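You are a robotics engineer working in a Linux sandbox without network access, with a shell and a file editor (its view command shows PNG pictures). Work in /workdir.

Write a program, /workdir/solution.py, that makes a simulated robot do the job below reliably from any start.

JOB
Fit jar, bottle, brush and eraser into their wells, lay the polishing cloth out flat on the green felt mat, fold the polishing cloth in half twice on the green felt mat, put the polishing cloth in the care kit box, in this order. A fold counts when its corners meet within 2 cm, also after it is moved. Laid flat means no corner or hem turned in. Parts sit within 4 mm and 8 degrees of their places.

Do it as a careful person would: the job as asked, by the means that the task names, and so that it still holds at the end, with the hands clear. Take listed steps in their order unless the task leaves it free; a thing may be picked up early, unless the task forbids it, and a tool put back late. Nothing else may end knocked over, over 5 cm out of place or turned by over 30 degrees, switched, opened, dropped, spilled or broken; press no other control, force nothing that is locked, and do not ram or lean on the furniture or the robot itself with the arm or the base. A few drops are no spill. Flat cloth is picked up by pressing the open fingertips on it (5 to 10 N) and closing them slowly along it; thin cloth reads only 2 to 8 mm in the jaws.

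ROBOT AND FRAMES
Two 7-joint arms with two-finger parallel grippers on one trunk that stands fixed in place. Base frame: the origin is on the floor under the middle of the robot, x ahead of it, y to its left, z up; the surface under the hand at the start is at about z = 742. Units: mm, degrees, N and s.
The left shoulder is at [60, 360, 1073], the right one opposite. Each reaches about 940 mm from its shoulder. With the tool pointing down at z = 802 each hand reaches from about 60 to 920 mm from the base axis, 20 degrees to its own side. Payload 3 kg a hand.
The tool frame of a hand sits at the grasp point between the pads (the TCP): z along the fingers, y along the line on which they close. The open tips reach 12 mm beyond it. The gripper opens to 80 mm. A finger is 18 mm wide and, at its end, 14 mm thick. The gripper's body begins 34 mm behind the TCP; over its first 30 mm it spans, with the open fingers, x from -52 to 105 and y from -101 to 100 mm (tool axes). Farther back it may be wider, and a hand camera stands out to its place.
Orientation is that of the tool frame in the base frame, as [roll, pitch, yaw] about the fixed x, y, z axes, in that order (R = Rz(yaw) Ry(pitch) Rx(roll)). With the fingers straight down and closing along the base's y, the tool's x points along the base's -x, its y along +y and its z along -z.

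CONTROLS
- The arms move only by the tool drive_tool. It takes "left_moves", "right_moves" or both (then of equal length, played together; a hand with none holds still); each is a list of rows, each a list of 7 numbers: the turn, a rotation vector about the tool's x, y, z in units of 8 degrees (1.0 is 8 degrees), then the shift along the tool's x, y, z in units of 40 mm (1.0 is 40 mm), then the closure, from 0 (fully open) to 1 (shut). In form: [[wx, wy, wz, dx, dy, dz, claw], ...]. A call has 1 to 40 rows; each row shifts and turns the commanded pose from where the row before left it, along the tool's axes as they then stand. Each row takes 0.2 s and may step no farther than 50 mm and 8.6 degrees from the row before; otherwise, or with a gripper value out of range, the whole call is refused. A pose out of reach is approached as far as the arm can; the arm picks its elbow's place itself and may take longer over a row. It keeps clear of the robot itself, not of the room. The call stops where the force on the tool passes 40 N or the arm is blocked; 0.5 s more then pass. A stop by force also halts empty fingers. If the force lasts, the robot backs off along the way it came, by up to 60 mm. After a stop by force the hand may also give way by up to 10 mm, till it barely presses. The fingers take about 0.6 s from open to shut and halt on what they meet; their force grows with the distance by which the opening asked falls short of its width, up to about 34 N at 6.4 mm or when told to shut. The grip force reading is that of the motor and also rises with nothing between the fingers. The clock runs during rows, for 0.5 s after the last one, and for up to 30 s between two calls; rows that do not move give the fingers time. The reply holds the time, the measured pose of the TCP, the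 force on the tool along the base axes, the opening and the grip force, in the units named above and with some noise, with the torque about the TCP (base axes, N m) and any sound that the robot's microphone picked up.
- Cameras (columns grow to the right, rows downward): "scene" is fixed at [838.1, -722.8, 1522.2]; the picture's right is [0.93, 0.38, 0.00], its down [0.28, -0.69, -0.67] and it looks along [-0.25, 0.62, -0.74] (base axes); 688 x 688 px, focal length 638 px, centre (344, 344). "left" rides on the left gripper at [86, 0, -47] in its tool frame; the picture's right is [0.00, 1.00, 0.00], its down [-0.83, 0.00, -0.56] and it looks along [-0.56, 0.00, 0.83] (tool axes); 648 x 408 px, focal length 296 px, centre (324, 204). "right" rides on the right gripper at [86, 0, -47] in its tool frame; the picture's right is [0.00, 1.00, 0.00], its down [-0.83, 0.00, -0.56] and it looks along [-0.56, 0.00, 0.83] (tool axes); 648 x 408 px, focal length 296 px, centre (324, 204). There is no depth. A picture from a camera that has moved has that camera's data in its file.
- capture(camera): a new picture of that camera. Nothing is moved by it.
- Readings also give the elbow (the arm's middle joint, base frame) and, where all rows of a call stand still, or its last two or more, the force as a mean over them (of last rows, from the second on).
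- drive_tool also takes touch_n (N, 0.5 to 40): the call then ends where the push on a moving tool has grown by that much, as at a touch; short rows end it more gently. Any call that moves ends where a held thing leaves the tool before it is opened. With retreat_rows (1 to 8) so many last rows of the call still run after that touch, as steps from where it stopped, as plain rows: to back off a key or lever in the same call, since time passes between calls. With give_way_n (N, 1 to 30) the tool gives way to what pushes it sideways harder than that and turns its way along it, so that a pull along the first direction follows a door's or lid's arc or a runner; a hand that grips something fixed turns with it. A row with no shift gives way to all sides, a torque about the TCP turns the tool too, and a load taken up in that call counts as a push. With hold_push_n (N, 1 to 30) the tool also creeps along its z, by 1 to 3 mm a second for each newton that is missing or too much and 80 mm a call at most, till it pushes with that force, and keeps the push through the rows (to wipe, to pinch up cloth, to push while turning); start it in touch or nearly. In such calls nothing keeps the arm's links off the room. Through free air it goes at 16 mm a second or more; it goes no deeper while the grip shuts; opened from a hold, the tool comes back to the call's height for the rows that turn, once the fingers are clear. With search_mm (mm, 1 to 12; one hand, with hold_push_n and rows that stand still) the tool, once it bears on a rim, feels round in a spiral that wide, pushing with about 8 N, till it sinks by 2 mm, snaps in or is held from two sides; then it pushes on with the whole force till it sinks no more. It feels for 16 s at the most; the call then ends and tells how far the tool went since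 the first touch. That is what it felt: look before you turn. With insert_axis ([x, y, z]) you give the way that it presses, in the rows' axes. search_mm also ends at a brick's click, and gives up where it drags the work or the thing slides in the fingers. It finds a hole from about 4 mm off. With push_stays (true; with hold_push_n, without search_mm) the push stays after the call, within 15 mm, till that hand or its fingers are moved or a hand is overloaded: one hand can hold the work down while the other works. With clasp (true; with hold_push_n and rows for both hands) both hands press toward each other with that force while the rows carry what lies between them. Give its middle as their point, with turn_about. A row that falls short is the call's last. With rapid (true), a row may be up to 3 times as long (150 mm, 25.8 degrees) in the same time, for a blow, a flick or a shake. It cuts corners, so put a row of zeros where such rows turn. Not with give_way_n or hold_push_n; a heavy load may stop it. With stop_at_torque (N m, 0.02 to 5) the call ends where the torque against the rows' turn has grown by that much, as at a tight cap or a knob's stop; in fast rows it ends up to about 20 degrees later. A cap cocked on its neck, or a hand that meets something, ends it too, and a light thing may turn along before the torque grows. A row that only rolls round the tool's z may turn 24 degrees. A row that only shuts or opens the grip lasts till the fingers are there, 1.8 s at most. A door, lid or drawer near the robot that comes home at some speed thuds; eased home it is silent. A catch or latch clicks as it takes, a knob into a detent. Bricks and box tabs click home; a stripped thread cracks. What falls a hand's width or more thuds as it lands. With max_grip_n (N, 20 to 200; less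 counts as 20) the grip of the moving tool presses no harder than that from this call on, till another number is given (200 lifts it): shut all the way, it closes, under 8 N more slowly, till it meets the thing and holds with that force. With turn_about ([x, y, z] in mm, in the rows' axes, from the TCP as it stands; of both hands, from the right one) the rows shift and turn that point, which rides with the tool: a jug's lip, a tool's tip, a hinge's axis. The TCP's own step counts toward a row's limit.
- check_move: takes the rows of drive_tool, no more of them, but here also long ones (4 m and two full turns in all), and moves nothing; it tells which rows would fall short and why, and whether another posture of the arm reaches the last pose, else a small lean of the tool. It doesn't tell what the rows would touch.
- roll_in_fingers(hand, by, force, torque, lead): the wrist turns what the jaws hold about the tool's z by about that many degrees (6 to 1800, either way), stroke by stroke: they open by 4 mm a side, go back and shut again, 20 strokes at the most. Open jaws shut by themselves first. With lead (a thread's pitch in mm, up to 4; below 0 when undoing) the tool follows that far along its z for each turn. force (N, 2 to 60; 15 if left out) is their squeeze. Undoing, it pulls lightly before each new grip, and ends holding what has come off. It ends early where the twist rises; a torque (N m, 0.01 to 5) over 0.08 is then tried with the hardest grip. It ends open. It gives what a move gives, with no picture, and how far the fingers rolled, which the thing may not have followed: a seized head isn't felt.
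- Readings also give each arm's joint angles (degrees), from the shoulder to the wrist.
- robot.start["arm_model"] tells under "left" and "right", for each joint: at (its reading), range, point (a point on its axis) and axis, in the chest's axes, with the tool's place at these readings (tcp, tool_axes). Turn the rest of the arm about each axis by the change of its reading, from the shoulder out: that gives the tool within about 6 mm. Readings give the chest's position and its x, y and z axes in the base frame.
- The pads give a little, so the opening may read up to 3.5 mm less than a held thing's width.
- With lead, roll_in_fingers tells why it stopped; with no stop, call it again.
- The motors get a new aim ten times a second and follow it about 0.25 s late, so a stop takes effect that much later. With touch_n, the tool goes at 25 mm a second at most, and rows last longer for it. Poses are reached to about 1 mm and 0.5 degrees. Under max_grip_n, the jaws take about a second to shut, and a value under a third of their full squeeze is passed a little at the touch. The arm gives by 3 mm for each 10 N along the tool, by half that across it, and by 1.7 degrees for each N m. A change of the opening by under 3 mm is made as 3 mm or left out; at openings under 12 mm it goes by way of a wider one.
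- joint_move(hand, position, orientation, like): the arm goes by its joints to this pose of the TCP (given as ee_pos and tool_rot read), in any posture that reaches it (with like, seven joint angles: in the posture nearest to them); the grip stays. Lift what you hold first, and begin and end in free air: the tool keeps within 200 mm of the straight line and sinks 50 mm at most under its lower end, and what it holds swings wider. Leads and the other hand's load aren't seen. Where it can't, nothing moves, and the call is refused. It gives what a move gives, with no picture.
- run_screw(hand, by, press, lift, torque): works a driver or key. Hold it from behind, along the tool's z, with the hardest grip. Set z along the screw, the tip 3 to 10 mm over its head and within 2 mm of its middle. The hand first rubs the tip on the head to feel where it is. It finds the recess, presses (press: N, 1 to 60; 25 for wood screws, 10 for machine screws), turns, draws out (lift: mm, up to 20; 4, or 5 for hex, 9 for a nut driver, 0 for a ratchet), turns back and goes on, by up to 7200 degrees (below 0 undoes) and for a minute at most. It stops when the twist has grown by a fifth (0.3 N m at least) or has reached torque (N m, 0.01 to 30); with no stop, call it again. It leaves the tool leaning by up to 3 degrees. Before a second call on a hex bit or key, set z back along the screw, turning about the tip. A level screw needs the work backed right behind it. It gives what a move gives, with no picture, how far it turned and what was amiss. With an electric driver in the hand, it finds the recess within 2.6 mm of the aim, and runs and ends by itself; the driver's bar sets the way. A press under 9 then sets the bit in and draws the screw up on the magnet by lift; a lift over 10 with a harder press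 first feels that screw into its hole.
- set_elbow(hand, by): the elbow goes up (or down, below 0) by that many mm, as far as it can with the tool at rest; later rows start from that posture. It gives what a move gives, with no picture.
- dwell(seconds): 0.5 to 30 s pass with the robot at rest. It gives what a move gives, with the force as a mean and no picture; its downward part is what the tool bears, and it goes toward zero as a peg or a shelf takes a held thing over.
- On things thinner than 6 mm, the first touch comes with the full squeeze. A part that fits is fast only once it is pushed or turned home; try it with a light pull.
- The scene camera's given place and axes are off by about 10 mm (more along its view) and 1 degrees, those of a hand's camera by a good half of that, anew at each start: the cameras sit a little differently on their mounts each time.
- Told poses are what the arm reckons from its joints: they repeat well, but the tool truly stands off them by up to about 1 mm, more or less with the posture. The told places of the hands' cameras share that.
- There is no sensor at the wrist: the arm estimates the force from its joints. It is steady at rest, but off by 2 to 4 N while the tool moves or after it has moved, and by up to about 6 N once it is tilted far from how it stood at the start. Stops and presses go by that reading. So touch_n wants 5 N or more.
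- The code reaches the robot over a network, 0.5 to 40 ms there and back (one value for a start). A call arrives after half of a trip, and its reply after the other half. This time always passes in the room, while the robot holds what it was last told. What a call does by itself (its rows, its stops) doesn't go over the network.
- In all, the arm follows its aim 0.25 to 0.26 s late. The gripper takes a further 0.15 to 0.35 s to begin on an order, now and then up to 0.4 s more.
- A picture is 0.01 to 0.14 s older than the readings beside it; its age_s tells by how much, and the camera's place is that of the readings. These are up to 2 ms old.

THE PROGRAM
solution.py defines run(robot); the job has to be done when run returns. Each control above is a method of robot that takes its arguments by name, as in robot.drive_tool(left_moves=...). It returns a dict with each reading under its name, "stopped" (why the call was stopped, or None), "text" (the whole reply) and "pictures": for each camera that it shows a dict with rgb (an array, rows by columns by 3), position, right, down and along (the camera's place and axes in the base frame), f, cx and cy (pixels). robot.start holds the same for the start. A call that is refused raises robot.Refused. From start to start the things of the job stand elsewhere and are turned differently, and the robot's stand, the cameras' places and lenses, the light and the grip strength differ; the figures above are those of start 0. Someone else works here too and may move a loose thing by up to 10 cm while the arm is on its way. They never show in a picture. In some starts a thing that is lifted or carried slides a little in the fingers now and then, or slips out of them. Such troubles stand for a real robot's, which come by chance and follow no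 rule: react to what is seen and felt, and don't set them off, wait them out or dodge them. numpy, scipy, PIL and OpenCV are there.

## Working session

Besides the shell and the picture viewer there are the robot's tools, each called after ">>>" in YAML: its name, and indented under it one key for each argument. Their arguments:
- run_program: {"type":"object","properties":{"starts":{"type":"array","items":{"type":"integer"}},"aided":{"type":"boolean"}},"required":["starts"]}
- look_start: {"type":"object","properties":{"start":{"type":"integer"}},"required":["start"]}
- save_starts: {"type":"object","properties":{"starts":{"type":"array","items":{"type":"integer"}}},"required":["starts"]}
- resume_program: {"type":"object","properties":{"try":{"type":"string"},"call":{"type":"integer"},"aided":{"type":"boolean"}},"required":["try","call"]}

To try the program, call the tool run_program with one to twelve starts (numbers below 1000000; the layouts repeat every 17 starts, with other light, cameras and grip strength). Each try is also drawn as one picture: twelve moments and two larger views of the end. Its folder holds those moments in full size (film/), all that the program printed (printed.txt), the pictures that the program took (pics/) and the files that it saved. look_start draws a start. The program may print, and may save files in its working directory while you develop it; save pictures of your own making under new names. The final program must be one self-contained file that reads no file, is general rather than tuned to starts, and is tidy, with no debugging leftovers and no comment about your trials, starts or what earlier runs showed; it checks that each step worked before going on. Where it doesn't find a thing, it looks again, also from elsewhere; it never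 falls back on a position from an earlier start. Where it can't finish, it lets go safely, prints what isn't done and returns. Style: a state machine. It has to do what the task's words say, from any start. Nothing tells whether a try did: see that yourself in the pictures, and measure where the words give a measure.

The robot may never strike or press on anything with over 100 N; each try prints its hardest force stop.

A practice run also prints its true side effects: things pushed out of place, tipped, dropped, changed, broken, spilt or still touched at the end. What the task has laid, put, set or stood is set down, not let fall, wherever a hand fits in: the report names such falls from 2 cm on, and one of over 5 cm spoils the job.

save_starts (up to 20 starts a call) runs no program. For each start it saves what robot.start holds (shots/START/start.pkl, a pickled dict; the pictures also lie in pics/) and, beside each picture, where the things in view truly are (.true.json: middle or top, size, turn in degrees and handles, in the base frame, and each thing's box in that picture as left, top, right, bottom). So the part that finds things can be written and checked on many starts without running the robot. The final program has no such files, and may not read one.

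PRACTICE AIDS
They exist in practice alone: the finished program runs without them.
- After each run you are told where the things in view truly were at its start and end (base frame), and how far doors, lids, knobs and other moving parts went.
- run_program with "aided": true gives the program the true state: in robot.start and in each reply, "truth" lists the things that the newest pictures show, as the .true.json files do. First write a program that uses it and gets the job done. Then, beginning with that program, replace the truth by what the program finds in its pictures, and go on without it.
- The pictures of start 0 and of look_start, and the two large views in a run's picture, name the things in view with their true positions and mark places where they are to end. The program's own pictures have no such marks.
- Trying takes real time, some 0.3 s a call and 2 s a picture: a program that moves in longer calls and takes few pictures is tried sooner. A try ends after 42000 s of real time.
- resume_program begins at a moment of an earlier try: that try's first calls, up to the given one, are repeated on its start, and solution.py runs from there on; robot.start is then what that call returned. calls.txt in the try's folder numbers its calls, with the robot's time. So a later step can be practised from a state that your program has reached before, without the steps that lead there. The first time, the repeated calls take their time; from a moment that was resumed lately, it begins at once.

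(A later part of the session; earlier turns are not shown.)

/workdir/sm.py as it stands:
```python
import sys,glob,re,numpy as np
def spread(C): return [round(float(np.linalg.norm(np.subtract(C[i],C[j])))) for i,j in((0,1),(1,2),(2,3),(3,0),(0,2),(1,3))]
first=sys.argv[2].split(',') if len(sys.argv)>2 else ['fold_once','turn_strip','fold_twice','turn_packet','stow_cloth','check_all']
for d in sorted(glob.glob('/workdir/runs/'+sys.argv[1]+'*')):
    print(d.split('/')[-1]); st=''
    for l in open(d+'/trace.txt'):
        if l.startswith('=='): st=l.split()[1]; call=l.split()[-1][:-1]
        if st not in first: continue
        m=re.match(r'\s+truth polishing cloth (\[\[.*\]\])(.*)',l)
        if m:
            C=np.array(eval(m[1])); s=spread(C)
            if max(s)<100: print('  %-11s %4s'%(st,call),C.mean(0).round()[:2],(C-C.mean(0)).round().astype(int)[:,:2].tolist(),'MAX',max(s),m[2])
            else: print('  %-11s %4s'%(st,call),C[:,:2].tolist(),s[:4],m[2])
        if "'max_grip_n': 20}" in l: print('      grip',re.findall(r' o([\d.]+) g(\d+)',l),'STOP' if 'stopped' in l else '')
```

```bash
cd /workdir && python3 sm.py 069 2>&1 | head -150
```

```text
069_start49
      grip [('2.5', '20'), ('2.2', '20')] 
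  fold_once    159 [[728, 178], [758, -114], [761, -111], [744, 185]] [294, 4, 296, 18]  0.1 904.0
  fold_once    159 [[665, 183], [673, -119], [676, -115], [672, 190]] [302, 5, 305, 10]  0.51 762.0
  fold_twice   188 [[522, 98], [825, 89], [820, 93], [515, 105]] [303, 6, 305, 10]  0.52 763.0
      grip [('5.6', '18'), ('2.2', '40')] 
  fold_twice   188 [782.  89.] [[-4, 5], [13, -8], [11, -1], [-20, 3]] MAX 35  0.11 911.0
  fold_twice   188 [657. 100.] [[1, 2], [12, -8], [1, 0], [-13, 4]] MAX 28  0.29 778.0
  stow_cloth   225 [545.  36.] [[-3, 1], [8, 11], [-1, 1], [-5, -13]] MAX 28  0.26 775.0
      grip [('4.2', '21')] 
  stow_cloth   225 [548.  38.] [[-4, 1], [10, 13], [2, -1], [-8, -12]] MAX 31  0.24 788.0
  stow_cloth   225 [565. -84.] [[-4, 6], [15, 9], [-2, -8], [-8, -7]] MAX 28  0.23 837.0
  stow_cloth   225 [ 564. -198.] [[-4, 6], [16, 8], [-4, -9], [-8, -6]] MAX 29  0.25 815.0
  check_all    244 [ 565. -198.] [[-5, 6], [16, 8], [-3, -8], [-9, -6]] MAX 29  0.29 775.0
069_start50
      grip [('2.4', '17'), ('2.4', '17')] 
  fold_once    164 [[724, 147], [757, -144], [757, -142], [743, 161]] [293, 2, 303, 24]  0.1 905.0
  fold_once    164 [[667, 153], [675, -148], [679, -143], [672, 162]] [301, 6, 305, 10]  0.52 762.0
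  fold_twice   193 [[523, 67], [826, 62], [820, 66], [514, 74]] [303, 7, 306, 11]  0.52 762.0
      grip [('14.5', '16'), ('2.2', '16')] 
      grip [('14.5', '15'), ('2.2', '17')] 
      grip [('14.5', '16'), ('2.2', '16')] 
      grip [('14.5', '15'), ('2.2', '17')] 
  fold_twice   216 [[522, 63], [822, 65], [814, 75], [513, 64]] [300, 13, 301, 9]  0.51 763.0
      grip [('2.4', '17'), ('3.4', '17')] 
  fold_twice   240 [[520, 52], [825, 66], [818, 76], [516, 53]] [305, 12, 303, 5]  0.52 762.0
      grip [('2.4', '17'), ('3.6', '17')] 
  fold_twice   262 [[522, 38], [821, 60], [823, 71], [520, 37]] [300, 11, 305, 4]  0.5 762.0
      grip [('3.2', '18'), ('3.7', '16')] 
  fold_twice   262 [780.  54.] [[-4, -5], [11, -6], [11, 12], [-17, -2]] MAX 33  0.1 913.0
  fold_twice   262 [671.  38.] [[-3, -4], [4, -6], [2, 15], [-4, -5]] MAX 21  0.28 784.0
  stow_cloth   297 [557. -64.] [[4, -2], [6, 4], [-16, 2], [5, -4]] MAX 22  0.28 778.0
      grip [('4.8', '18')] 
  stow_cloth   297 [552. -58.] [[4, -2], [6, 4], [-16, 1], [5, -4]] MAX 23  0.25 786.0
  stow_cloth   297 [ 562. -196.] [[4, -1], [9, -1], [-16, -2], [2, 3]] MAX 25  0.22 835.0
  stow_cloth   297 [ 557. -312.] [[4, 0], [10, 0], [-15, -2], [2, 4]] MAX 25  0.24 813.0
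  check_all    316 [ 557. -312.] [[4, 0], [10, 0], [-15, -3], [2, 4]] MAX 25  0.28 786.0
069_start51
      grip [('2.4', '22'), ('2.2', '24')] 
  fold_once    169 [[727, 172], [763, -116], [769, -111], [747, 177]] [290, 9, 289, 21]  0.1 903.0
  fold_once    169 [[672, 177], [668, -123], [669, -119], [679, 184]] [300, 4, 303, 10]  0.51 762.0
  fold_twice   198 [[520, 96], [821, 94], [817, 96], [512, 103]] [301, 5, 305, 11]  0.51 762.0
      grip [('14.1', '17'), ('2.2', '22')] 
      grip [('14.1', '18'), ('2.2', '22')] 
      grip [('14.1', '18'), ('2.2', '22')] 
      grip [('14.1', '18'), ('2.2', '21')] 
  fold_twice   222 [[522, 94], [815, 97], [808, 105], [515, 96]] [293, 11, 293, 7]  0.51 762.0
      grip [('2.4', '24'), ('5.3', '23')] 
  fold_twice   244 [[515, 79], [820, 97], [814, 105], [511, 81]] [306, 10, 304, 5]  0.51 763.0
      grip [('2.6', '22'), ('2.1', '24')] 
  fold_twice   266 [[527, 87], [814, 100], [789, 129], [521, 83]] [287, 38, 272, 7]  0.51 765.0
      grip [('3.2', '21'), ('2.2', '20')] 
  fold_twice   266 [768. 119.] [[4, 14], [14, -33], [6, 9], [-24, 10]] MAX 64  0.1 926.0
  fold_twice   266 [645.  96.] [[-8, 10], [35, -30], [-10, 10], [-16, 10]] MAX 65  0.31 781.0
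  stow_cloth   301 [544.  29.] [[-10, -7], [36, 28], [-12, -7], [-14, -14]] MAX 65  0.31 772.0
      grip [('2.6', '24')] 
  stow_cloth   301 [550.  34.] [[-12, -6], [39, 26], [-13, -6], [-15, -14]] MAX 67  0.3 779.0
  stow_cloth   301 [571. -72.] [[-11, -4], [42, 20], [-15, -6], [-16, -11]] MAX 66  0.28 822.0
  stow_cloth   301 [ 570. -188.] [[-12, -4], [44, 16], [-17, -8], [-16, -6]] MAX 67  0.29 800.0
  check_all    320 [ 570. -187.] [[-12, -4], [44, 16], [-16, -7], [-16, -6]] MAX 66  0.31 780.0
069_start52
      grip [('2.3', '22'), ('2.3', '22')] 
  fold_once    166 [[725, 175], [760, -115], [764, -111], [743, 182]] [292, 6, 294, 20]  0.1 904.0
  fold_once    166 [[667, 181], [676, -120], [677, -115], [673, 189]] [301, 5, 304, 10]  0.51 762.0
  fold_twice   195 [[520, 96], [823, 94], [818, 97], [514, 102]] [303, 6, 304, 9]  0.51 762.0
      grip [('4.7', '21'), ('2.1', '22')] 
  fold_twice   195 [762.  91.] [[-23, -6], [18, 2], [30, 8], [-26, -4]] MAX 59  0.15 910.0
  fold_twice   195 [662.  90.] [[2, -16], [14, 6], [-4, 20], [-10, -11]] MAX 36  0.27 784.0
  stow_cloth   230 [553.  32.] [[16, 0], [-7, 14], [-20, -2], [12, -12]] MAX 36  0.27 777.0
      grip [('2.3', '22')] 
  stow_cloth   230 [546.  38.] [[15, 1], [-5, 16], [-21, -5], [12, -11]] MAX 36  0.26 785.0
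  stow_cloth   230 [556. -68.] [[16, 6], [-4, 21], [-22, -20], [11, -6]] MAX 46  0.25 822.0
  stow_cloth   230 [ 552. -185.] [[16, 10], [-4, 14], [-22, -18], [8, -5]] MAX 47  0.29 799.0
  check_all    249 [ 552. -184.] [[16, 9], [-4, 13], [-22, -16], [8, -6]] MAX 46  0.32 785.0
069_start53
      grip [('2.2', '26'), ('2.2', '26')] 
  fold_once    154 [[730, 151], [761, -139], [763, -139], [751, 158]] [292, 2, 297, 22]  0.11 905.0
  fold_once    154 [[668, 155], [677, -147], [679, -142], [673, 162]] [302, 5, 304, 9]  0.51 762.0
  fold_twice   183 [[521, 68], [824, 66], [819, 68], [515, 73]] [303, 5, 304, 8]  0.51 762.0
      grip [('6.7', '19'), ('2.2', '26')] 
  fold_twice   183 [784.  58.] [[-2, -10], [14, 6], [10, 11], [-22, -7]] MAX 38  0.14 909.0
  fold_twice   183 [658.  66.] [[3, -10], [11, 8], [-3, 14], [-12, -12]] MAX 30  0.29 777.0
  stow_cloth   216 [546. -69.] [[10, 3], [-8, 11], [-14, -3], [12, -11]] MAX 30  0.3 768.0
      grip [('4.8', '26')] 
  stow_cloth   216 [538. -68.] [[9, 5], [-8, 12], [-12, -8], [12, -9]] MAX 29  0.26 785.0
  stow_cloth   216 [ 540. -196.] [[10, 5], [-6, 10], [-14, -13], [10, -3]] MAX 29  0.26 831.0
  stow_cloth   216 [ 538. -312.] [[9, 5], [-4, 9], [-13, -13], [9, -1]] MAX 28  0.26 808.0
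  check_all    235 [ 538. -312.] [[10, 4], [-4, 10], [-14, -12], [8, -2]] MAX 29  0.29 777.0
069_start54
      grip [('2.4', '18'), ('2.4', '19')] 
  fold_once    244 [[726, 174], [755, -117], [758, -117], [746, 178]] [293, 3, 295, 21]  0.1 904.0
  fold_once    244 [[670, 179], [671, -122], [673, -121], [677, 184]] [301, 2, 305, 9]  0.51 762.0
  fold_twice   273 [[520, 96], [822, 91], [820, 93], [515, 104]] [302, 3, 305, 9]  0.51 762.0
      grip [('2.4', '18'), ('2.7', '18')] 
  fold_twice   293 [[517, 94], [821, 81], [817, 86], [518, 100]] [304, 6, 299, 6]  0.51 760.0
      grip [('3.5', '18'), ('3.2', '18')] 
  fold_twice   293 [783.  81.] [[-10, -1], [18, -3], [11, 7], [-20, -2]] MAX 38  0.13 912.0
  fold_twice   293 [657.  87.] [[-1, -1], [9, -3], [-1, 6], [-7, -2]] MAX 17  0.27 781.0
  stow_cloth   328 [551.  34.] [[1, -2], [2, 8], [-6, 0], [2, -6]] MAX 16  0.27 779.0
      grip [('5.4', '17')] 
  stow_cloth   328 [549.  36.] [[1, -2], [2, 8], [-6, -2], [3, -6]] MAX 15  0.26 788.0
  stow_cloth   328 [555. -82.] [[1, 2], [2, 6], [-6, -4], [2, -4]] MAX 12  0.24 825.0
  stow_cloth   328 [ 551. -198.] [[0, 0], [2, 4], [-3, -3], [1, 0]] MAX 9  0.24 803.0
  check_all    347 [ 551. -198.] [[0, 0], [2, 4], [-3, -3], [1, 0]] MAX 9  0.28 770.0
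069_start55
069_start56
      grip [('2.4', '18'), ('2.4', '18')] 
  fold_once    234 [[722, 173], [748, -117], [753, -118], [740, 179]] [291, 6, 297, 20]  0.09 904.0
  fold_once    234 [[662, 184], [667, -118], [669, -116], [675, 188]] [302, 3, 304, 14]  0.51 761.0
  fold_twice   263 [[516, 91], [819, 95], [816, 97], [511, 104]] [303, 4, 305, 14]  0.52 762.0
      grip [('4.9', '18'), ('3.2', '17')] 
  fold_twice   263 [782.  80.] [[-10, -2], [16, 4], [16, 4], [-24, -6]] MAX 42  0.13 917.0
  fold_twice   263 [662.  84.] [[-4, -2], [6, 4], [4, 8], [-7, -10]] MAX 22  0.27 791.0
  stow_cloth   295 [550.  30.] [[1, -4], [-4, 6], [-6, 4], [9, -6]] MAX 19  0.27 787.0
      grip [('5.7', '18')] 
  stow_cloth   295 [546.  33.] [[1, -2], [-5, 5], [-6, 1], [9, -4]] MAX 17  0.23 790.0
  stow_cloth   295 [556. -98.] [[2, 1], [-4, 0], [-6, -3], [8, 1]] MAX 16  0.22 835.0
  stow_cloth   295 [ 554. -214.] [[2, 0], [-3, 0], [-5, -2], [5, 2]] MAX 13  0.24 812.0
  check_all    314 [ 554. -214.] [[2, 0], [-3, 0], [-5, -2], [5, 2]] MAX 13  0.28 774.0
069_start57
      grip [('2.3', '18'), ('2.3', '18')] 
  fold_once    149 [[724, 150], [756, -140], [759, -140], [739, 155]] [292, 4, 296, 16]  0.1 903.0
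  fold_once    149 [[666, 154], [671, -148], [674, -143], [671, 161]] [302, 6, 304, 9]  0.51 762.0
  fold_twice   178 [[521, 69], [824, 63], [820, 66], [515, 75]] [303, 5, 305, 8]  0.51 762.0
      grip [('3.4', '17'), ('2.1', '17')] 
  fold_twice   178 [784.  70.] [[-14, -4], [26, -3], [12, 11], [-24, -5]] MAX 52  0.15 911.0
  fold_twice   178 [656.  79.] [[10, -7], [12, -3], [-16, 14], [-4, -4]] MAX 33  0.28 787.0
  stow_cloth   212 [551. -65.] [[7, 9], [4, 10], [-16, -15], [4, -5]] MAX 33  0.28 783.0
      grip [('2.3', '18')] 
  stow_cloth   212 [551. -63.] [[8, 10], [4, 10], [-16, -15], [4, -4]] MAX 35  0.26 784.0
  stow_cloth   212 [ 548. -174.] [[6, 10], [5, 10], [-13, -18], [3, -3]] MAX 34  0.25 822.0
  stow_cloth   212 [ 544. -291.] [[4, 11], [6, 10], [-11, -18], [2, -4]] MAX 33  0.26 798.0
  check_all    231 [ 544. -291.] [[4, 11], [6, 11], [-11, -18], [2, -3]] MAX 34  0.27 787.0
069_start58
      grip [('2.3', '18'), ('2.2', '24')] 
  fold_once    158 [[732, 147], [747, -146], [754, -138], [750, 154]] [293, 11, 292, 20]  0.1 904.0
  fold_once    158 [[669, 155], [667, -146], [671, -139], [677, 164]] [301, 8, 303, 12]  0.53 762.0
  fold_twice   187 [[520, 67], [823, 63], [815, 68], [511, 75]] [303, 10, 304, 12]  0.52 762.0
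      grip [('2.3', '25'), ('2.2', '24')] 
  fold_twice   210 [[520, 66], [821, 60], [818, 63], [516, 70]] [301, 4, 302, 6]  0.51 763.0
      grip [('4.5', '23'), ('4.1', '21')] 
  fold_twice   210 [770.  50.] [[-15, -16], [20, 5], [18, 33], [-23, -23]] MAX 75  0.14 913.0
  fold_twice   210 [650.  54.] [[-1, -19], [20, 9], [-18, 38], [-2, -28]] MAX 68  0.3 789.0
069_start59
      grip [('2.4', '21'), ('2.4', '22')] 
  fold_once    148 [[781, 177], [805, -113], [813, -112], [797, 182]] [291, 8, 294, 17]  0.1 904.0
  fold_once    148 [[722, 183], [722, -119], [727, -116], [728, 189]] [302, 6, 305, 9]  0.52 762.0
  fold_twice   179 [[573, 95], [875, 89], [871, 95], [567, 101]] [302, 7, 304, 9]  0.51 762.0
      grip [('3.7', '22'), ('2.2', '21')] 
  fold_twice   179 [823.  90.] [[-5, -4], [25, -8], [14, 12], [-35, 2]] MAX 61  0.15 912.0
```

```bash
cd /workdir && cat sm.py lp.py mp.py pk.py tl.py; ls runs | tail -15
```

```text
import sys,glob,re,numpy as np
def spread(C): return [round(float(np.linalg.norm(np.subtract(C[i],C[j])))) for i,j in((0,1),(1,2),(2,3),(3,0),(0,2),(1,3))]
first=sys.argv[2].split(',') if len(sys.argv)>2 else ['fold_once','turn_strip','fold_twice','turn_packet','stow_cloth','check_all']
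for d in sorted(glob.glob('/workdir/runs/'+sys.argv[1]+'*')):
    print(d.split('/')[-1]); st=''
    for l in open(d+'/trace.txt'):
        if l.startswith('=='): st=l.split()[1]; call=l.split()[-1][:-1]
        if st not in first: continue
        m=re.match(r'\s+truth polishing cloth (\[\[.*\]\])(.*)',l)
        if m:
            C=np.array(eval(m[1])); s=spread(C)
            if max(s)<100: print('  %-11s %4s'%(st,call),C.mean(0).round()[:2],(C-C.mean(0)).round().astype(int)[:,:2].tolist(),'MAX',max(s),m[2])
            else: print('  %-11s %4s'%(st,call),C[:,:2].tolist(),s[:4],m[2])
        if "'max_grip_n': 20}" in l: print('      grip',re.findall(r' o([\d.]+) g(\d+)',l),'STOP' if 'stopped' in l else '')
import sys,glob,re
for d in sorted(glob.glob('/workdir/runs/'+sys.argv[1]+'*')):
    print(d.split('/')[-1],' '.join('%s%s:%s'%(m[0],m[1][0],m[2]) for m in re.findall(r'pic (\d+) (\w+) (\w*)',open(d+'/trace.txt').read()) if re.search(sys.argv[2],m[2])))
# python3 mp.py cols scale run:idx,idx run:idx ...
import sys
from pk import read
from vw import grid,crop
ims=[];lab=[]
for a in sys.argv[3:]:
    r,ix=a.split(':'); L=read(r)
    for i in map(int,ix.split(',')): ims.append(crop(L[i][2]['pictures'][L[i][1]])[:,:,::-1]); lab.append(f'{r} {i} {L[i][0]}')
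grid(ims,int(sys.argv[1]),'v/a.jpg',float(sys.argv[2]),lab)
import pickle,cv2,sys,glob,numpy as np
from vw import grid,crop
def read(d):
    d=sorted(glob.glob('/workdir/runs/'+('*' if d=='-' else d+'*')))[-1] if not d.startswith('/') else d
    L=[]; f=open(d+'/log.pks','rb')
    while True:
        try: t,c,r=pickle.load(f)
        except EOFError: return L
        r['pictures'][c]['rgb']=cv2.imdecode(r['pictures'][c]['rgb'],-1); L.append((t,c,r))
if __name__=='__main__':
    L=read(sys.argv[1]); cols=int(sys.argv[2]); sc=float(sys.argv[3]); sel=sys.argv[4:]
    idx=[]
    for s in sel:
        if ':' in s: idx+=list(range(len(L)))[slice(*[int(x) if x else None for x in s.split(':')])]
        elif s.lstrip('-').isdigit(): idx.append(int(s)%len(L))
        else: idx+=[i for i,l in enumerate(L) if s in l[:2]]
    idx=idx or range(len(L))
    grid([crop(L[i][2]['pictures'][L[i][1]])[:,:,::-1] for i in idx],cols,'v/a.jpg',sc,[f'{i} {L[i][0]}' for i in idx])
import pickle,time,sys,glob,os
from pk import read
from vw import grid
exec('\n\n'.join(open(f'/workdir/m_{n}.py').read() for n in('head','motion','things','plan','vision','fabric','job','cloth','main') if os.path.exists(f'/workdir/m_{n}.py')))
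exec(open('/workdir/devjob.py').read().split('def note')[0])
def note(*a): print('   >',*a)
def snaps(run):
    d=sorted(glob.glob('/workdir/runs/'+run+'*'))[-1] if run[0]!='/' else run
    return [unpick(open(f,'rb'),None) for f in sorted(glob.glob(d+'/snap_*'),key=lambda f:int(f.split('snap_')[1].split('_')[1]))]
def load(run):
    S=snaps(run); J=Job.__new__(Job); J.__dict__.update(S[-1][1]); V=[]
    for tag,c,r in read(run):
        if c=='scene': continue
        tool=Frame(r[c+'_ee_pos'],Rotation.from_euler('xyz',r[c+'_tool_rot'],degrees=True).as_matrix())
        v=View(J.cameras[c],r['pictures'][c],tool,r[c+'_opening']); v.tag=tag; v.hand=c; v.clock=r['clock']; v.r=r
        v.truth={t['name'].split()[-1]+('' if 'centre' in t else 'T'):t for t in r.get('truth',[])}; V.append(v)
    return J,S,V
def draw(v,models,scale=1):
    im=np.clip(v.colours*200,0,255).astype(np.uint8)[:,:,::-1].copy(); im[~v.clear]//=2
    im=cv2.resize(im,None,fx=scale,fy=scale,interpolation=cv2.INTER_CUBIC)
    for m in models:
        for u in (v.project(m.place(m.outline(v,m.place)[0]))+.5)*scale-.5:
            if abs(u).max()<5000: cv2.circle(im,tuple(u.round().astype(int)),1,(0,0,255),-1)
    return im
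068_start46
068_start47
068_start48
069_start49
069_start50
069_start51
069_start52
069_start53
069_start54
069_start55
069_start56
069_start57
069_start58
069_start59
069_start60
```

```bash
cd /workdir && python3 sm.py 069 2>&1 | tail -32; python3 lp.py 069 'fold|stow|check|turn'
```

```text
  fold_once    148 [[781, 177], [805, -113], [813, -112], [797, 182]] [291, 8, 294, 17]  0.1 904.0
  fold_once    148 [[722, 183], [722, -119], [727, -116], [728, 189]] [302, 6, 305, 9]  0.52 762.0
  fold_twice   179 [[573, 95], [875, 89], [871, 95], [567, 101]] [302, 7, 304, 9]  0.51 762.0
      grip [('3.7', '22'), ('2.2', '21')] 
  fold_twice   179 [823.  90.] [[-5, -4], [25, -8], [14, 12], [-35, 2]] MAX 61  0.15 912.0
  fold_twice   179 [708. 104.] [[8, -6], [15, -8], [-8, 16], [-14, -2]] MAX 33  0.28 791.0
  stow_cloth   214 [612.  36.] [[8, 6], [11, 13], [-18, -5], [0, -14]] MAX 34  0.29 787.0
      grip [('3.6', '19')] 
  stow_cloth   214 [612.  44.] [[8, 7], [10, 13], [-18, -8], [0, -12]] MAX 36  0.26 787.0
  stow_cloth   214 [606. -92.] [[7, 10], [10, 11], [-16, -13], [0, -8]] MAX 35  0.24 833.0
  stow_cloth   214 [ 605. -206.] [[5, 10], [11, 10], [-15, -12], [-2, -8]] MAX 35  0.26 811.0
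  check_all    233 [ 604. -206.] [[6, 9], [12, 10], [-16, -12], [-2, -7]] MAX 35  0.28 790.0
069_start60
      grip [('2.3', '21'), ('2.3', '20')] 
  fold_once    143 [[734, 145], [755, -144], [758, -141], [754, 151]] [290, 4, 292, 21]  0.1 904.0
  fold_once    143 [[679, 154], [668, -148], [672, -142], [683, 161]] [302, 7, 303, 8]  0.53 762.0
  fold_twice   172 [[520, 70], [823, 66], [817, 70], [513, 74]] [303, 7, 304, 8]  0.51 762.0
      grip [('13.3', '21'), ('2.3', '21')] 
      grip [('13.3', '21'), ('2.3', '20')] 
      grip [('13.3', '21'), ('2.3', '22')] 
      grip [('13.3', '20'), ('2.3', '21')] 
  fold_twice   195 [[524, 69], [819, 69], [809, 77], [517, 70]] [295, 13, 292, 7]  0.51 762.0
      grip [('2.7', '4'), ('12.9', '21')] 
      grip [('2.7', '5'), ('12.9', '21')] 
      grip [('2.7', '4'), ('12.9', '21')] 
      grip [('2.7', '4'), ('12.9', '21')] 
  fold_twice   220 [[527, 65], [826, 70], [821, 76], [519, 64]] [299, 8, 302, 8]  0.52 764.0
      grip [('2.3', '21'), ('6.1', '9')] 
  fold_twice   242 [[537, 69], [827, 74], [826, 78], [526, 65]] [290, 4, 300, 12]  0.51 761.0
      grip [('3.0', '3'), ('2.7', '21')] 
  fold_twice   242 [[693, -14], [780, -14], [788, 70], [773, 72]] [87, 86, 16, 118]  0.17 909.0
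  fold_twice   242 [[699, -7], [736, -129], [678, 66], [667, 75]] [128, 204, 14, 88]  0.34 788.0
069_start49 39l:fold_once 40r:fold_once 41l:fold_once 42r:fold_once 43r:turn_strip 44r:fold_twice 45l:fold_twice 46r:fold_twice 47l:fold_twice 48r:fold_twice 49r:turn_packet 50r:stow_cloth 51r:stow_cloth 52r:stow_cloth 53r:stow_cloth 54r:stow_cloth 55r:check_all
069_start50 44l:fold_once 45r:fold_once 46l:fold_once 47r:fold_once 48r:turn_strip 49r:fold_twice 50l:fold_twice 51r:fold_twice 52r:fold_twice 53l:fold_twice 54r:fold_twice 55r:fold_twice 56l:fold_twice 57r:fold_twice 58r:fold_twice 59l:fold_twice 60r:fold_twice 61l:fold_twice 62r:fold_twice 63r:turn_packet 64r:stow_cloth 65r:stow_cloth 66r:stow_cloth 67r:stow_cloth 68r:stow_cloth 69r:check_all
069_start51 44l:fold_once 45r:fold_once 46l:fold_once 47r:fold_once 48r:turn_strip 49r:fold_twice 50l:fold_twice 51r:fold_twice 52r:fold_twice 53l:fold_twice 54r:fold_twice 55r:fold_twice 56l:fold_twice 57r:fold_twice 58r:fold_twice 59l:fold_twice 60r:fold_twice 61l:fold_twice 62r:fold_twice 63r:turn_packet 64r:stow_cloth 65r:stow_cloth 66r:stow_cloth 67r:stow_cloth 68r:stow_cloth 69r:check_all 70r:check_all 71r:check_all 72r:check_all 73r:check_all
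069_start52 44l:fold_once 45r:fold_once 46l:fold_once 47r:fold_once 48r:turn_strip 49r:fold_twice 50l:fold_twice 51r:fold_twice 52l:fold_twice 53r:fold_twice 54r:turn_packet 55r:stow_cloth 56r:stow_cloth 57r:stow_cloth 58r:stow_cloth 59r:stow_cloth 60r:check_all
069_start53 39l:fold_once 40r:fold_once 41l:fold_once 42r:fold_once 43r:turn_strip 44r:fold_twice 45l:fold_twice 46r:fold_twice 47l:fold_twice 48r:fold_twice 49r:turn_packet 50r:stow_cloth 51r:stow_cloth 52r:stow_cloth 53r:stow_cloth 54r:stow_cloth 55r:check_all
069_start54 65l:fold_once 66r:fold_once 67l:fold_once 68r:fold_once 69r:turn_strip 70r:fold_twice 71l:fold_twice 72r:fold_twice 73r:fold_twice 74l:fold_twice 75r:fold_twice 76l:fold_twice 77r:fold_twice 78r:turn_packet 79r:stow_cloth 80r:stow_cloth 81r:stow_cloth 82r:stow_cloth 83r:stow_cloth 84r:check_all
069_start55 
069_start56 51l:fold_once 52r:fold_once 53l:fold_once 54r:fold_once 55r:turn_strip 56r:fold_twice 57l:fold_twice 58r:fold_twice 59l:fold_twice 60r:fold_twice 61r:turn_packet 62r:stow_cloth 63r:stow_cloth 64r:stow_cloth 65r:stow_cloth 66r:stow_cloth 67r:check_all
069_start57 39l:fold_once 40r:fold_once 41l:fold_once 42r:fold_once 43r:turn_strip 44r:fold_twice 45l:fold_twice 46r:fold_twice 47l:fold_twice 48r:fold_twice 49r:turn_packet 50r:stow_cloth 51r:stow_cloth 52r:stow_cloth 53r:stow_cloth 54r:stow_cloth 55r:check_all
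069_start58 39l:fold_once 40r:fold_once 41l:fold_once 42r:fold_once 43r:turn_strip 44r:fold_twice 45l:fold_twice 46r:fold_twice 47r:fold_twice 48l:fold_twice 49r:fold_twice 50l:fold_twice 51r:fold_twice
069_start59 37l:fold_once 38r:fold_once 39l:fold_once 40r:fold_once 41l:turn_strip 42r:fold_twice 43l:fold_twice 44r:fold_twice 45l:fold_twice 46r:fold_twice 47r:turn_packet 48r:stow_cloth 49r:stow_cloth 50r:stow_cloth 51r:stow_cloth 52r:stow_cloth 53r:check_all
069_start60 39l:fold_once 40r:fold_once 41l:fold_once 42r:fold_once 43r:turn_strip 44r:fold_twice 45l:fold_twice 46r:fold_twice 47r:fold_twice 48l:fold_twice 49r:fold_twice 50r:fold_twice 51l:fold_twice 52r:fold_twice 53r:fold_twice 54l:fold_twice 55r:fold_twice 56l:fold_twice 57r:fold_twice
```

```bash
cd /workdir && cat old_cloth1.txt | head -150; python3 sm.py 068 fold_twice | head -80
```

```text
# ---------------------------------------------------------------------------
# The cloth
# ---------------------------------------------------------------------------

HALF = CLOTH_SIDE / 2
PRESS_N = 5
CLOTH_GRIP_N = 20
AHEAD, LEFT, BACK, RIGHT = 0.0, 90.0, 180.0, -90.0
SMOOTHING = (RIGHT, LEFT, RIGHT, AHEAD, BACK)


@dataclass(frozen=True)
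class Fold:
    """Both hands pinch the line to fold, lift it and lay it down toward the robot.

    Each row of path holds the way toward the robot, the height and the lean of the fingers.
    """
    insets: tuple
    pitch: float
    gap: float
    force: float
    least: tuple
    path: tuple


FIRST_FOLD = Fold((35, 35), 0, 44, 8, (1.2, 1.2),
                  ((0, 800, 0), (0, 830, 0), (-50, 900, 0), (-20, 880, 0), (40, 830, 0), (100, 785, 0), (130, 763, 0)))
SECOND_FOLD = Fold((12, 16), 20, 54, 20, (2.7, 2.2),
                   ((0, 800, 0), (0, 860, 0), (-30, 900, 0), (-75, 908, 0), (-65, 892, 0), (-15, 867, 8), (15, 844, 15),
                    (60, 808, 25), (95, 790, 30), (120, 784, 30)))


class ClothStates(PartStates):
    """The states that smooth the cloth, fold it and put it away. Each returns the next state."""

    cloth = None
    strokes = 0

    @property
    def home(self):
        """Where the flat cloth is folded."""
        return vec(self.mat.origin[0] - 35, max(0.0, self.box.origin[1] + BOX_SIZE[1] / 2 + 195))

    def see_cloth(self, level=MAT_Z + 2):
        """Looks from above, from one place after another, till the cloth's whole rim has been seen."""
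        target = self.cloth.centre if self.cloth else self.mat((0, 270, 0))
        views = []
        for turn, elsewhere in ((0, (0, 0)), (40, (0, 300)), (-40, (-60, -300)), (0, (-250, 0)), (70, (0, 0))):
            views.append(self.unscreened(self.look_at(target, 1020, turn)))
            cloth = Silhouette(views, self.mat.origin, level)
            if cloth.whole:
                self.cloth = cloth
                return cloth
            target = (cloth.centre + cloth.cut.mean(axis=0)) / 2 if cloth.found else self.mat((*elsewhere, 0))
        raise GiveUp("the cloth was not found")

    def cloth_stayed(self, hand, slack):
        return self.cloth.stayed(self.unscreened(self.look(hand)), slack)

    def plan_slide(self, start, end):
        """The hand and poses that get farthest along a slide; start and end are x, y and the fingers' line."""
        fence = Obstacle(self.mat @ Frame.upright(0, MAT_SIZE[1] / 2 + 115, 0, 0), (500, 100), 0, TRAVEL_Z)
        obstacles, choices = self.obstacles() + [fence], []
        for hand, flip, pitch in product(HANDS, (-180, 0, 180), (0, 10, 18)):
            poses = [vec(x, y, MAT_Z + 17 + 0.08 * pitch, yaw + flip, pitch, 0) for x, y, yaw in np.linspace(start, end, 21)]
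            margins = [min(reach_margin(hand, pose), 3 * clearance(Frame.of_tool(pose)(PRESSING_HAND), obstacles))
                       for pose in poses]
            count = next((k for k, margin in enumerate(margins) if margin < 0), len(poses))
            if count > 1:
                twist = abs(poses[count // 2][3] - bearing(poses[count // 2][:2] - SHOULDERS[hand][:2]))
                choices.append((count - pitch / 20 + min(40, *margins[:count]) / 40 - twist / 400, hand, poses[0], poses[count - 1]))
        return max(choices, key=lambda choice: choice[0])[1:] if choices else None

    def slide_cloth(self, start, end, slack=20):
        """Presses the open fingertips on the cloth and slides it over the mat. Returns the way that is left."""
        plan, arms = self.plan_slide(start, end), self.arms
        if plan is None:
            return None
        hand, first, last = plan
        self.bring(hand, at_height(first, TRAVEL_Z))
        if not self.cloth_stayed(hand, slack):
            return np.inf
        arms.go(hand, raised(first, 25), rest=0)
        arms.go(hand, first, step=12, rest=0)
        arms.play({hand: [arms.aim[hand]] * 3}, hold_push_n=PRESS_N)
        arms.go(hand, at_height(last, arms.aim[hand][2]), step=25, turn=5, rest=0, hold_push_n=PRESS_N)
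        arms.go(hand, raised(arms.aim[hand], 50), step=30, rest=0)
        self.cloth.centre = self.cloth.centre + (last - first)[:2] * 0.7
        return np.linalg.norm(last[:2] - end[:2])

    def study_cloth(self):
        cloth = self.see_cloth()
        if cloth.flat and np.all(np.abs(cloth.centre - self.home) < 25) and abs(cloth.yaw) < 10:
            return self.fold_once
        return self.smooth_cloth

    def smooth_cloth(self):
        """Draws the cloth out by one side after another; what trails behind unrolls on the felt."""
        cloth, home = self.cloth, self.home
        way = SMOOTHING[self.strokes % len(SMOOTHING)]
        bunched = cloth.share < 0.5
        point, facing = cloth.edge(way + cloth.yaw, -40 * (bunched and way == RIGHT))
        point = point - heading(facing) * (14 if cloth.share < 0.8 else 20)
        goal = home + heading(way) * (HALF - 20)
        if way in (LEFT, RIGHT):
            goal[0] = point[0] + home[0] - 20 - cloth.centre[0] if not bunched else home[0] - 20
            if way == LEFT:
                goal[1] = self.mat.origin[1] + 355
            elif cloth.share < 0.9:
                goal[1] = self.box.origin[1] + BOX_SIZE[1] / 2 + 85
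        goal += heading(way) * max(0.0, 25 - (goal - point) @ heading(way))
        left = self.slide_cloth(vec(*point, facing), vec(*goal, way))
        self.strokes += left is None or left < 30
        return self.study_cloth

    def pinch(self, poses, fold):
        """Presses the open fingertips on the cloth and closes them along it. Returns whether both hands hold."""
        arms = self.arms
        touch = MAT_Z + 14.5 + fold.pitch / 10
        arms.move({hand: [at_height(pose, touch + 3)] for hand, pose in poses.items()}, step=15)
        pressed = {hand: at_height(pose, touch - 0.55 * fold.force) for hand, pose in poses.items()}
        arms.move({hand: [pose] for hand, pose in pressed.items()}, step=3)
        for gap in (34, 18, 0):
            for _ in range(5):
                now = max(arms.opening(hand) for hand in poses)
                gaps = np.linspace(now, gap, 1 + max(1, round((now - gap) / 5)))[1:] if gap else [0]
                if gap and now < gap + 3:
                    break
                if not arms.play({hand: [pressed[hand]] * len(gaps) for hand in poses}, dict.fromkeys(poses, gaps),
                                 max_grip_n=CLOTH_GRIP_N):
                    break
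                arms.move({hand: [pressed[hand]] for hand in poses}, gaps={hand: arms.opening(hand) for hand in poses})
        arms.gap.update(dict.fromkeys(poses, 0.0))
        return all(least < arms.opening(hand) < 12 for hand, least in zip(HANDS, fold.least))

    def fold(self, fold):
        """Folds the cloth across its length. Returns whether the hands held it to the end."""
        cloth, arms = self.cloth, self.arms
        near_left, near_right, far_right, far_left = cloth.corners(cloth.yaw)
        yaw = bearing(far_left + far_right - near_left - near_right)
        middle = (near_left + near_right + far_right + far_left) / 4
        poses = {}
        for hand, side, inset in zip(HANDS, (1, -1), fold.insets):
            point, _ = cloth.edge(yaw + 90 * side, length=40)
            point += heading(yaw) * ((middle - point) @ heading(yaw)) - side * inset * heading(yaw + 90)
            poses[hand] = vec(*point, MAT_Z + 45, yaw - 90 * side, fold.pitch, -side * fold.force / 32)
        apart = {hand: pose - vec(*heading(pose[3]) * 50, 0, 0, 0, 0) for hand, pose in poses.items()}
        arms.travel({hand: at_height(pose, TRAVEL_Z) for hand, pose in apart.items()}, dict.fromkeys(HANDS, fold.gap))
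        if not all(self.cloth_stayed(hand, 8) for hand in HANDS):
            return None
068_start37
068_start38
068_start39
  fold_twice   239 [[522, 97], [824, 88], [820, 91], [515, 104]] [302, 5, 305, 10]  0.51 762.0
      grip [('3.2', '23'), ('3.2', '22')] 
  fold_twice   239 [781.  87.] [[-14, -1], [15, -3], [21, 5], [-21, 0]] MAX 45  0.1 913.0
  fold_twice   239 [664.  86.] [[2, -6], [6, -2], [-1, 6], [-8, 0]] MAX 15  0.27 781.0
068_start40
  fold_twice   179 [[518, 70], [821, 64], [818, 66], [513, 75]] [303, 4, 305, 7]  0.51 762.0
      grip [('3.3', '22'), ('3.3', '22')] 
  fold_twice   179 [780.  62.] [[-4, -3], [12, -3], [18, 3], [-24, 2]] MAX 44  0.11 913.0
  fold_twice   179 [662.  62.] [[1, -4], [7, -1], [0, 5], [-7, 1]] MAX 15  0.26 783.0
068_start41
  fold_twice   184 [[521, 73], [823, 68], [818, 71], [514, 78]] [302, 6, 304, 9]  0.52 762.0
      grip [('3.2', '20'), ('3.2', '21')] 
  fold_twice   184 [776.  66.] [[-4, 0], [0, -4], [26, 4], [-22, 0]] MAX 50  0.11 912.0
  fold_twice   184 [662.  67.] [[4, -4], [5, -6], [1, 5], [-11, 4]] MAX 19  0.26 781.0
068_start42
  fold_twice   181 [[569, 97], [873, 89], [869, 93], [563, 100]] [304, 6, 306, 7]  0.51 762.0
      grip [('3.4', '22'), ('3.4', '20')] 
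  fold_twice   181 [834.  86.] [[-1, 0], [0, -6], [19, 4], [-18, 2]] MAX 40  0.1 912.0
  fold_twice   181 [714.  86.] [[2, 0], [4, -9], [2, 6], [-8, 2]] MAX 17  0.27 777.0
068_start43
  fold_twice   182 [[523, 68], [826, 65], [821, 68], [517, 75]] [303, 6, 304, 9]  0.52 762.0
      grip [('3.1', '19'), ('3.7', '20')] 
  fold_twice   182 [783.  64.] [[-11, -3], [8, -6], [20, 5], [-18, 4]] MAX 41  0.12 913.0
  fold_twice   182 [669.  64.] [[2, -4], [9, -2], [-3, 8], [-7, -2]] MAX 17  0.26 778.0
068_start44
  fold_twice   218 [[519, 69], [822, 63], [817, 66], [513, 75]] [303, 6, 304, 9]  0.51 762.0
      grip [('3.0', '26'), ('3.5', '26')] 
  fold_twice   218 [780.  59.] [[-4, -1], [2, -5], [22, 3], [-20, 3]] MAX 45  0.11 911.0
  fold_twice   218 [662.  65.] [[2, -2], [6, -6], [-2, 4], [-6, 3]] MAX 15  0.28 775.0
068_start45
  fold_twice   212 [[519, 99], [822, 94], [820, 97], [515, 106]] [303, 4, 305, 8]  0.52 762.0
      grip [('2.8', '16'), ('3.2', '18')] 
  fold_twice   212 [763.  58.] [[-39, -10], [16, -22], [31, 16], [-8, 18]] MAX 77  0.13 914.0
  fold_twice   212 [682.  53.] [[18, -19], [24, -48], [-14, 32], [-28, 36]] MAX 99  0.32 785.0
068_start46
  fold_twice   202 [[520, 68], [822, 62], [818, 65], [511, 71]] [302, 5, 307, 10]  0.51 762.0
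      grip [('3.6', '22'), ('3.6', '22')] 
  fold_twice   202 [779.  63.] [[-8, -2], [8, -1], [22, 3], [-21, -1]] MAX 45  0.1 911.0
  fold_twice   202 [661.  59.] [[2, -6], [5, -2], [1, 5], [-9, 3]] MAX 16  0.26 782.0
068_start47
  fold_twice   172 [[572, 68], [873, 63], [870, 66], [563, 74]] [301, 4, 307, 11]  0.51 762.0
      grip [('3.1', '22'), ('3.1', '22')] 
  fold_twice   172 [840.  61.] [[-16, 3], [21, -8], [23, 0], [-28, 5]] MAX 53  0.12 913.0
  fold_twice   172 [717.  59.] [[0, 0], [8, -8], [3, 3], [-12, 5]] MAX 24  0.28 776.0
068_start48
```

```bash
cd /workdir && ls runs/068_start39 | head -30; ls runs/068_start39/*.py 2>/dev/null; awk '/== fold_twice/,/== turn_packet/' runs/068_start39/trace.txt | cut -c1-260 | head -50
```

```text
calls.txt
film
film.png
log.pks
pics
printed.txt
snap_0.0_001_survey.pkl
snap_105.8_018_insert_part.pkl
snap_113.8_019_insert_part.pkl
snap_122.5_020_let_go.pkl
snap_125.6_021_choose_part.pkl
snap_125.6_022_take_part.pkl
snap_136.0_023_carry_part.pkl
snap_138.3_024_let_go.pkl
snap_139.8_025_choose_part.pkl
snap_139.8_026_inspect_part.pkl
snap_155.9_027_choose_part.pkl
snap_155.9_028_take_part.pkl
snap_17.3_002_choose_part.pkl
snap_17.3_003_take_part.pkl
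snap_173.3_029_carry_part.pkl
snap_180.5_030_insert_part.pkl
snap_186.8_031_let_go.pkl
snap_189.9_032_choose_part.pkl
snap_189.9_033_study_cloth.pkl
snap_196.0_034_smooth_cloth.pkl
snap_208.0_035_study_cloth.pkl
snap_216.4_036_smooth_cloth.pkl
snap_230.8_037_study_cloth.pkl
snap_237.9_038_centre_cloth.pkl
runs/068_start39/solution.py
== fold_twice  (after call 239)
#240 t=305.2 real 3 n=4   | r [668.1, 28.5, 890.2] [-179.8, 0.2, -90.1] F[0.0, 0.6, 1.6] o79.7 g0
#241 t=307.9 real 6 n=11   | r [590.9, 22.1, 1030.2] [-179.7, -9.9, -162.3] F[-0.4, 0.4, 0.8] o79.7 g0
#242 pic 55 right fold_twice
     truth polishing cloth [[522, 97, 743], [824, 88, 744], [820, 91, 745], [515, 104, 744]] 0.51 762.0
     truth care kit box [617, -270, 746]
     truth care kit box [656, -270, 755]
   > cloth share 0.524 yaw -3.1 [669.  25.] [[516, 104], [513, -47], [822, -64], [824, 89]] [151, 309, 153, 308, 349, 339] TRUE ([302, 5, 305, 10, 298, 309], (0.51, 762.0))
#243 t=308.7 real 2 n=1   | l [430.4, 420.1, 1000.6] [-179.9, -0.1, 179.8] F[1.2, -0.4, -1.2] o79.6 g0 | r [591.1, 22.1, 1030.0] [-179.7, -10.0, -162.3] F[-0.5, 0.4, 0.7] o79.7 g0
#244 t=311.9 real 5 n=13   | l [672.1, 134.1, 888.3] [-179.4, 19.7, 87.2] F[0.0, 0.2, -1.7] o56.5 g0 | r [661.7, -63.7, 889.7] [179.1, 20.1, -93.0] F[0.2, 0.5, 1.2] o56.7 g0
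#245 pic 56 left fold_twice
     truth care kit box [617, -270, 746]
     truth care kit box [656, -270, 755]
#246 pic 57 right fold_twice
     truth care kit box [617, -270, 746]
     truth care kit box [656, -270, 755]
#247 t=313.8 real 5 n=5   | l [670.5, 85.9, 786.6] [-179.4, 19.7, 87.3] F[-0.7, 0.5, -1.0] o56.5 g0 | r [663.5, -13.2, 786.5] [179.1, 20.0, -93.1] F[0.4, -0.6, 0.1] o56.7 g0
#248 t=314.7 real 6 n=2   | l [670.5, 85.8, 760.8] [-179.4, 19.8, 87.2] F[0.9, 1.6, -0.4] o56.5 g0 | r [664.2, -13.3, 761.4] [179.1, 20.1, -93.0] F[0.5, 0.4, 1.6] o56.7 g0
#249 t=316.6 real 16 n=7   | l [671.1, 85.9, 758.6] [179.9, 19.9, 87.1] F[-8.6, 1.7, 27.8] o56.3 g0 | r [665.0, -12.9, 758.0] [179.9, 20.1, -92.8] F[-6.6, -2.5, 27.7] o56.5 g0
#250 t=319.5 real 30 n=7 {'max_grip_n': 200} stopped in row 7 (right hand): the held thing left the tool; the commanded pose is now the measured one | l [674.9, 86.2, 759.1] [179.8, 19.7, 87.3] F[-0.4, 1.1, 2.1] o21.4 g0 | r [668.8, -13.0, 758.6] [-179.9, 20.3
#251 t=320.4 real 9 n=2   | l [674.7, 86.2, 758.6] [179.8, 20.0, 87.2] F[4.8, 4.1, 24.2] o21.4 g0 | r [668.5, -12.9, 758.2] [-180.0, 20.2, -92.6] F[2.4, -0.8, 22.9] o20.3 g0
#252 t=321.9 real 12 n=5   | l [668.8, 83.5, 759.9] [-179.2, 20.1, 87.2] F[2.6, 2.6, -1.4] o21.4 g0 | r [663.3, -13.2, 760.2] [179.1, 20.1, -92.7] F[0.1, 0.1, 1.2] o20.3 g0
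#253 t=324.5 real 25 n=1 {'max_grip_n': 20}  | l [668.6, 83.6, 760.2] [-179.1, 20.1, 87.2] F[2.4, 2.3, -1.7] o3.2 g23 | r [663.7, -13.0, 761.1] [179.2, 20.0, -92.7] F[0.3, 0.5, 2.6] o3.2 g22
#254 t=327.6 real 30 n=13   | l [763.7, 79.6, 905.3] [170.2, 20.2, 87.2] F[0.6, 0.2, -2.2] o3.2 g22 | r [758.7, -17.8, 906.2] [-170.1, 20.0, -92.7] F[-0.1, -0.3, 1.5] o2.9 g20
#255 pic 58 left fold_twice
     truth polishing cloth [[767, 86, 756], [796, 84, 758], [802, 92, 771], [760, 87, 756]] 0.1 913.0
     truth care kit box [617, -270, 746]
     truth care kit box [656, -270, 755]
#256 t=332.2 real 45 n=20   | l [534.2, 90.4, 792.3] [142.4, 20.3, 87.3] F[2.6, 0.7, -0.8] o3.2 g22 | r [529.5, -6.9, 792.4] [-142.1, 20.0, -93.0] F[1.3, 1.8, -0.2] o2.9 g20
#257 t=333.3 real 12 n=1   | l [533.9, 91.3, 792.0] [142.5, 20.3, 87.3] F[1.5, 1.8, -1.3] o24.1 g0 | r [529.1, -6.6, 792.4] [-142.2, 20.0, -93.0] F[1.0, 0.7, 0.4] o23.8 g0
#258 t=334.6 real 8 n=4   | l [503.7, 93.1, 827.3] [142.5, 20.2, 87.4] F[3.5, 0.5, -4.0] o24.1 g0 | r [498.6, -5.4, 826.9] [-142.1, 20.0, -93.0] F[0.0, 0.1, 0.1] o23.8 g0
#259 t=336.4 real 3 n=5   | l [671.0, 133.9, 889.5] [-178.6, 20.0, 87.3] F[-0.1, -0.9, -1.2] o24.1 g0 | r [661.6, -64.0, 891.1] [178.7, 19.9, -92.6] F[-1.3, 0.1, 1.6] o23.8 g0
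#260 t=337.1 real 1 n=1   | l [671.5, 133.9, 889.7] [-179.0, 20.2, 87.3] F[-0.3, 0.5, -1.9] o24.1 g0
#261 t=340.2 real 5 n=13   | l [430.3, 419.7, 999.8] [180.0, 0.2, 180.0] F[1.1, 0.0, -0.1] o79.7 g0
#262 t=340.9 real 1 n=1   | r [661.4, -63.9, 890.1] [179.0, 19.9, -92.7] F[0.4, 0.1, 0.7] o23.8 g0
#263 t=343.6 real 4 n=11   | r [583.0, 37.1, 1029.9] [179.9, -20.0, -161.1] F[0.2, -0.7, 1.7] o79.7 g0
#264 pic 59 right fold_twice
     truth polishing cloth [[666, 81, 745], [670, 85, 748], [663, 93, 748], [656, 87, 743]] 0.27 781.0
     truth care kit box [617, -270, 746]
     truth care kit box [656, -270, 755]
   > cloth share 0.271 yaw -4.1 [588.  28.] [[520, 124], [510, -34], [660, -62], [666, 93]] [158, 153, 155, 149, 233, 201] TRUE ([6, 11, 10, 12, 13, 15], (0.27, 781.0))
   cpu 0.5
== turn_packet  (after call 264)
```

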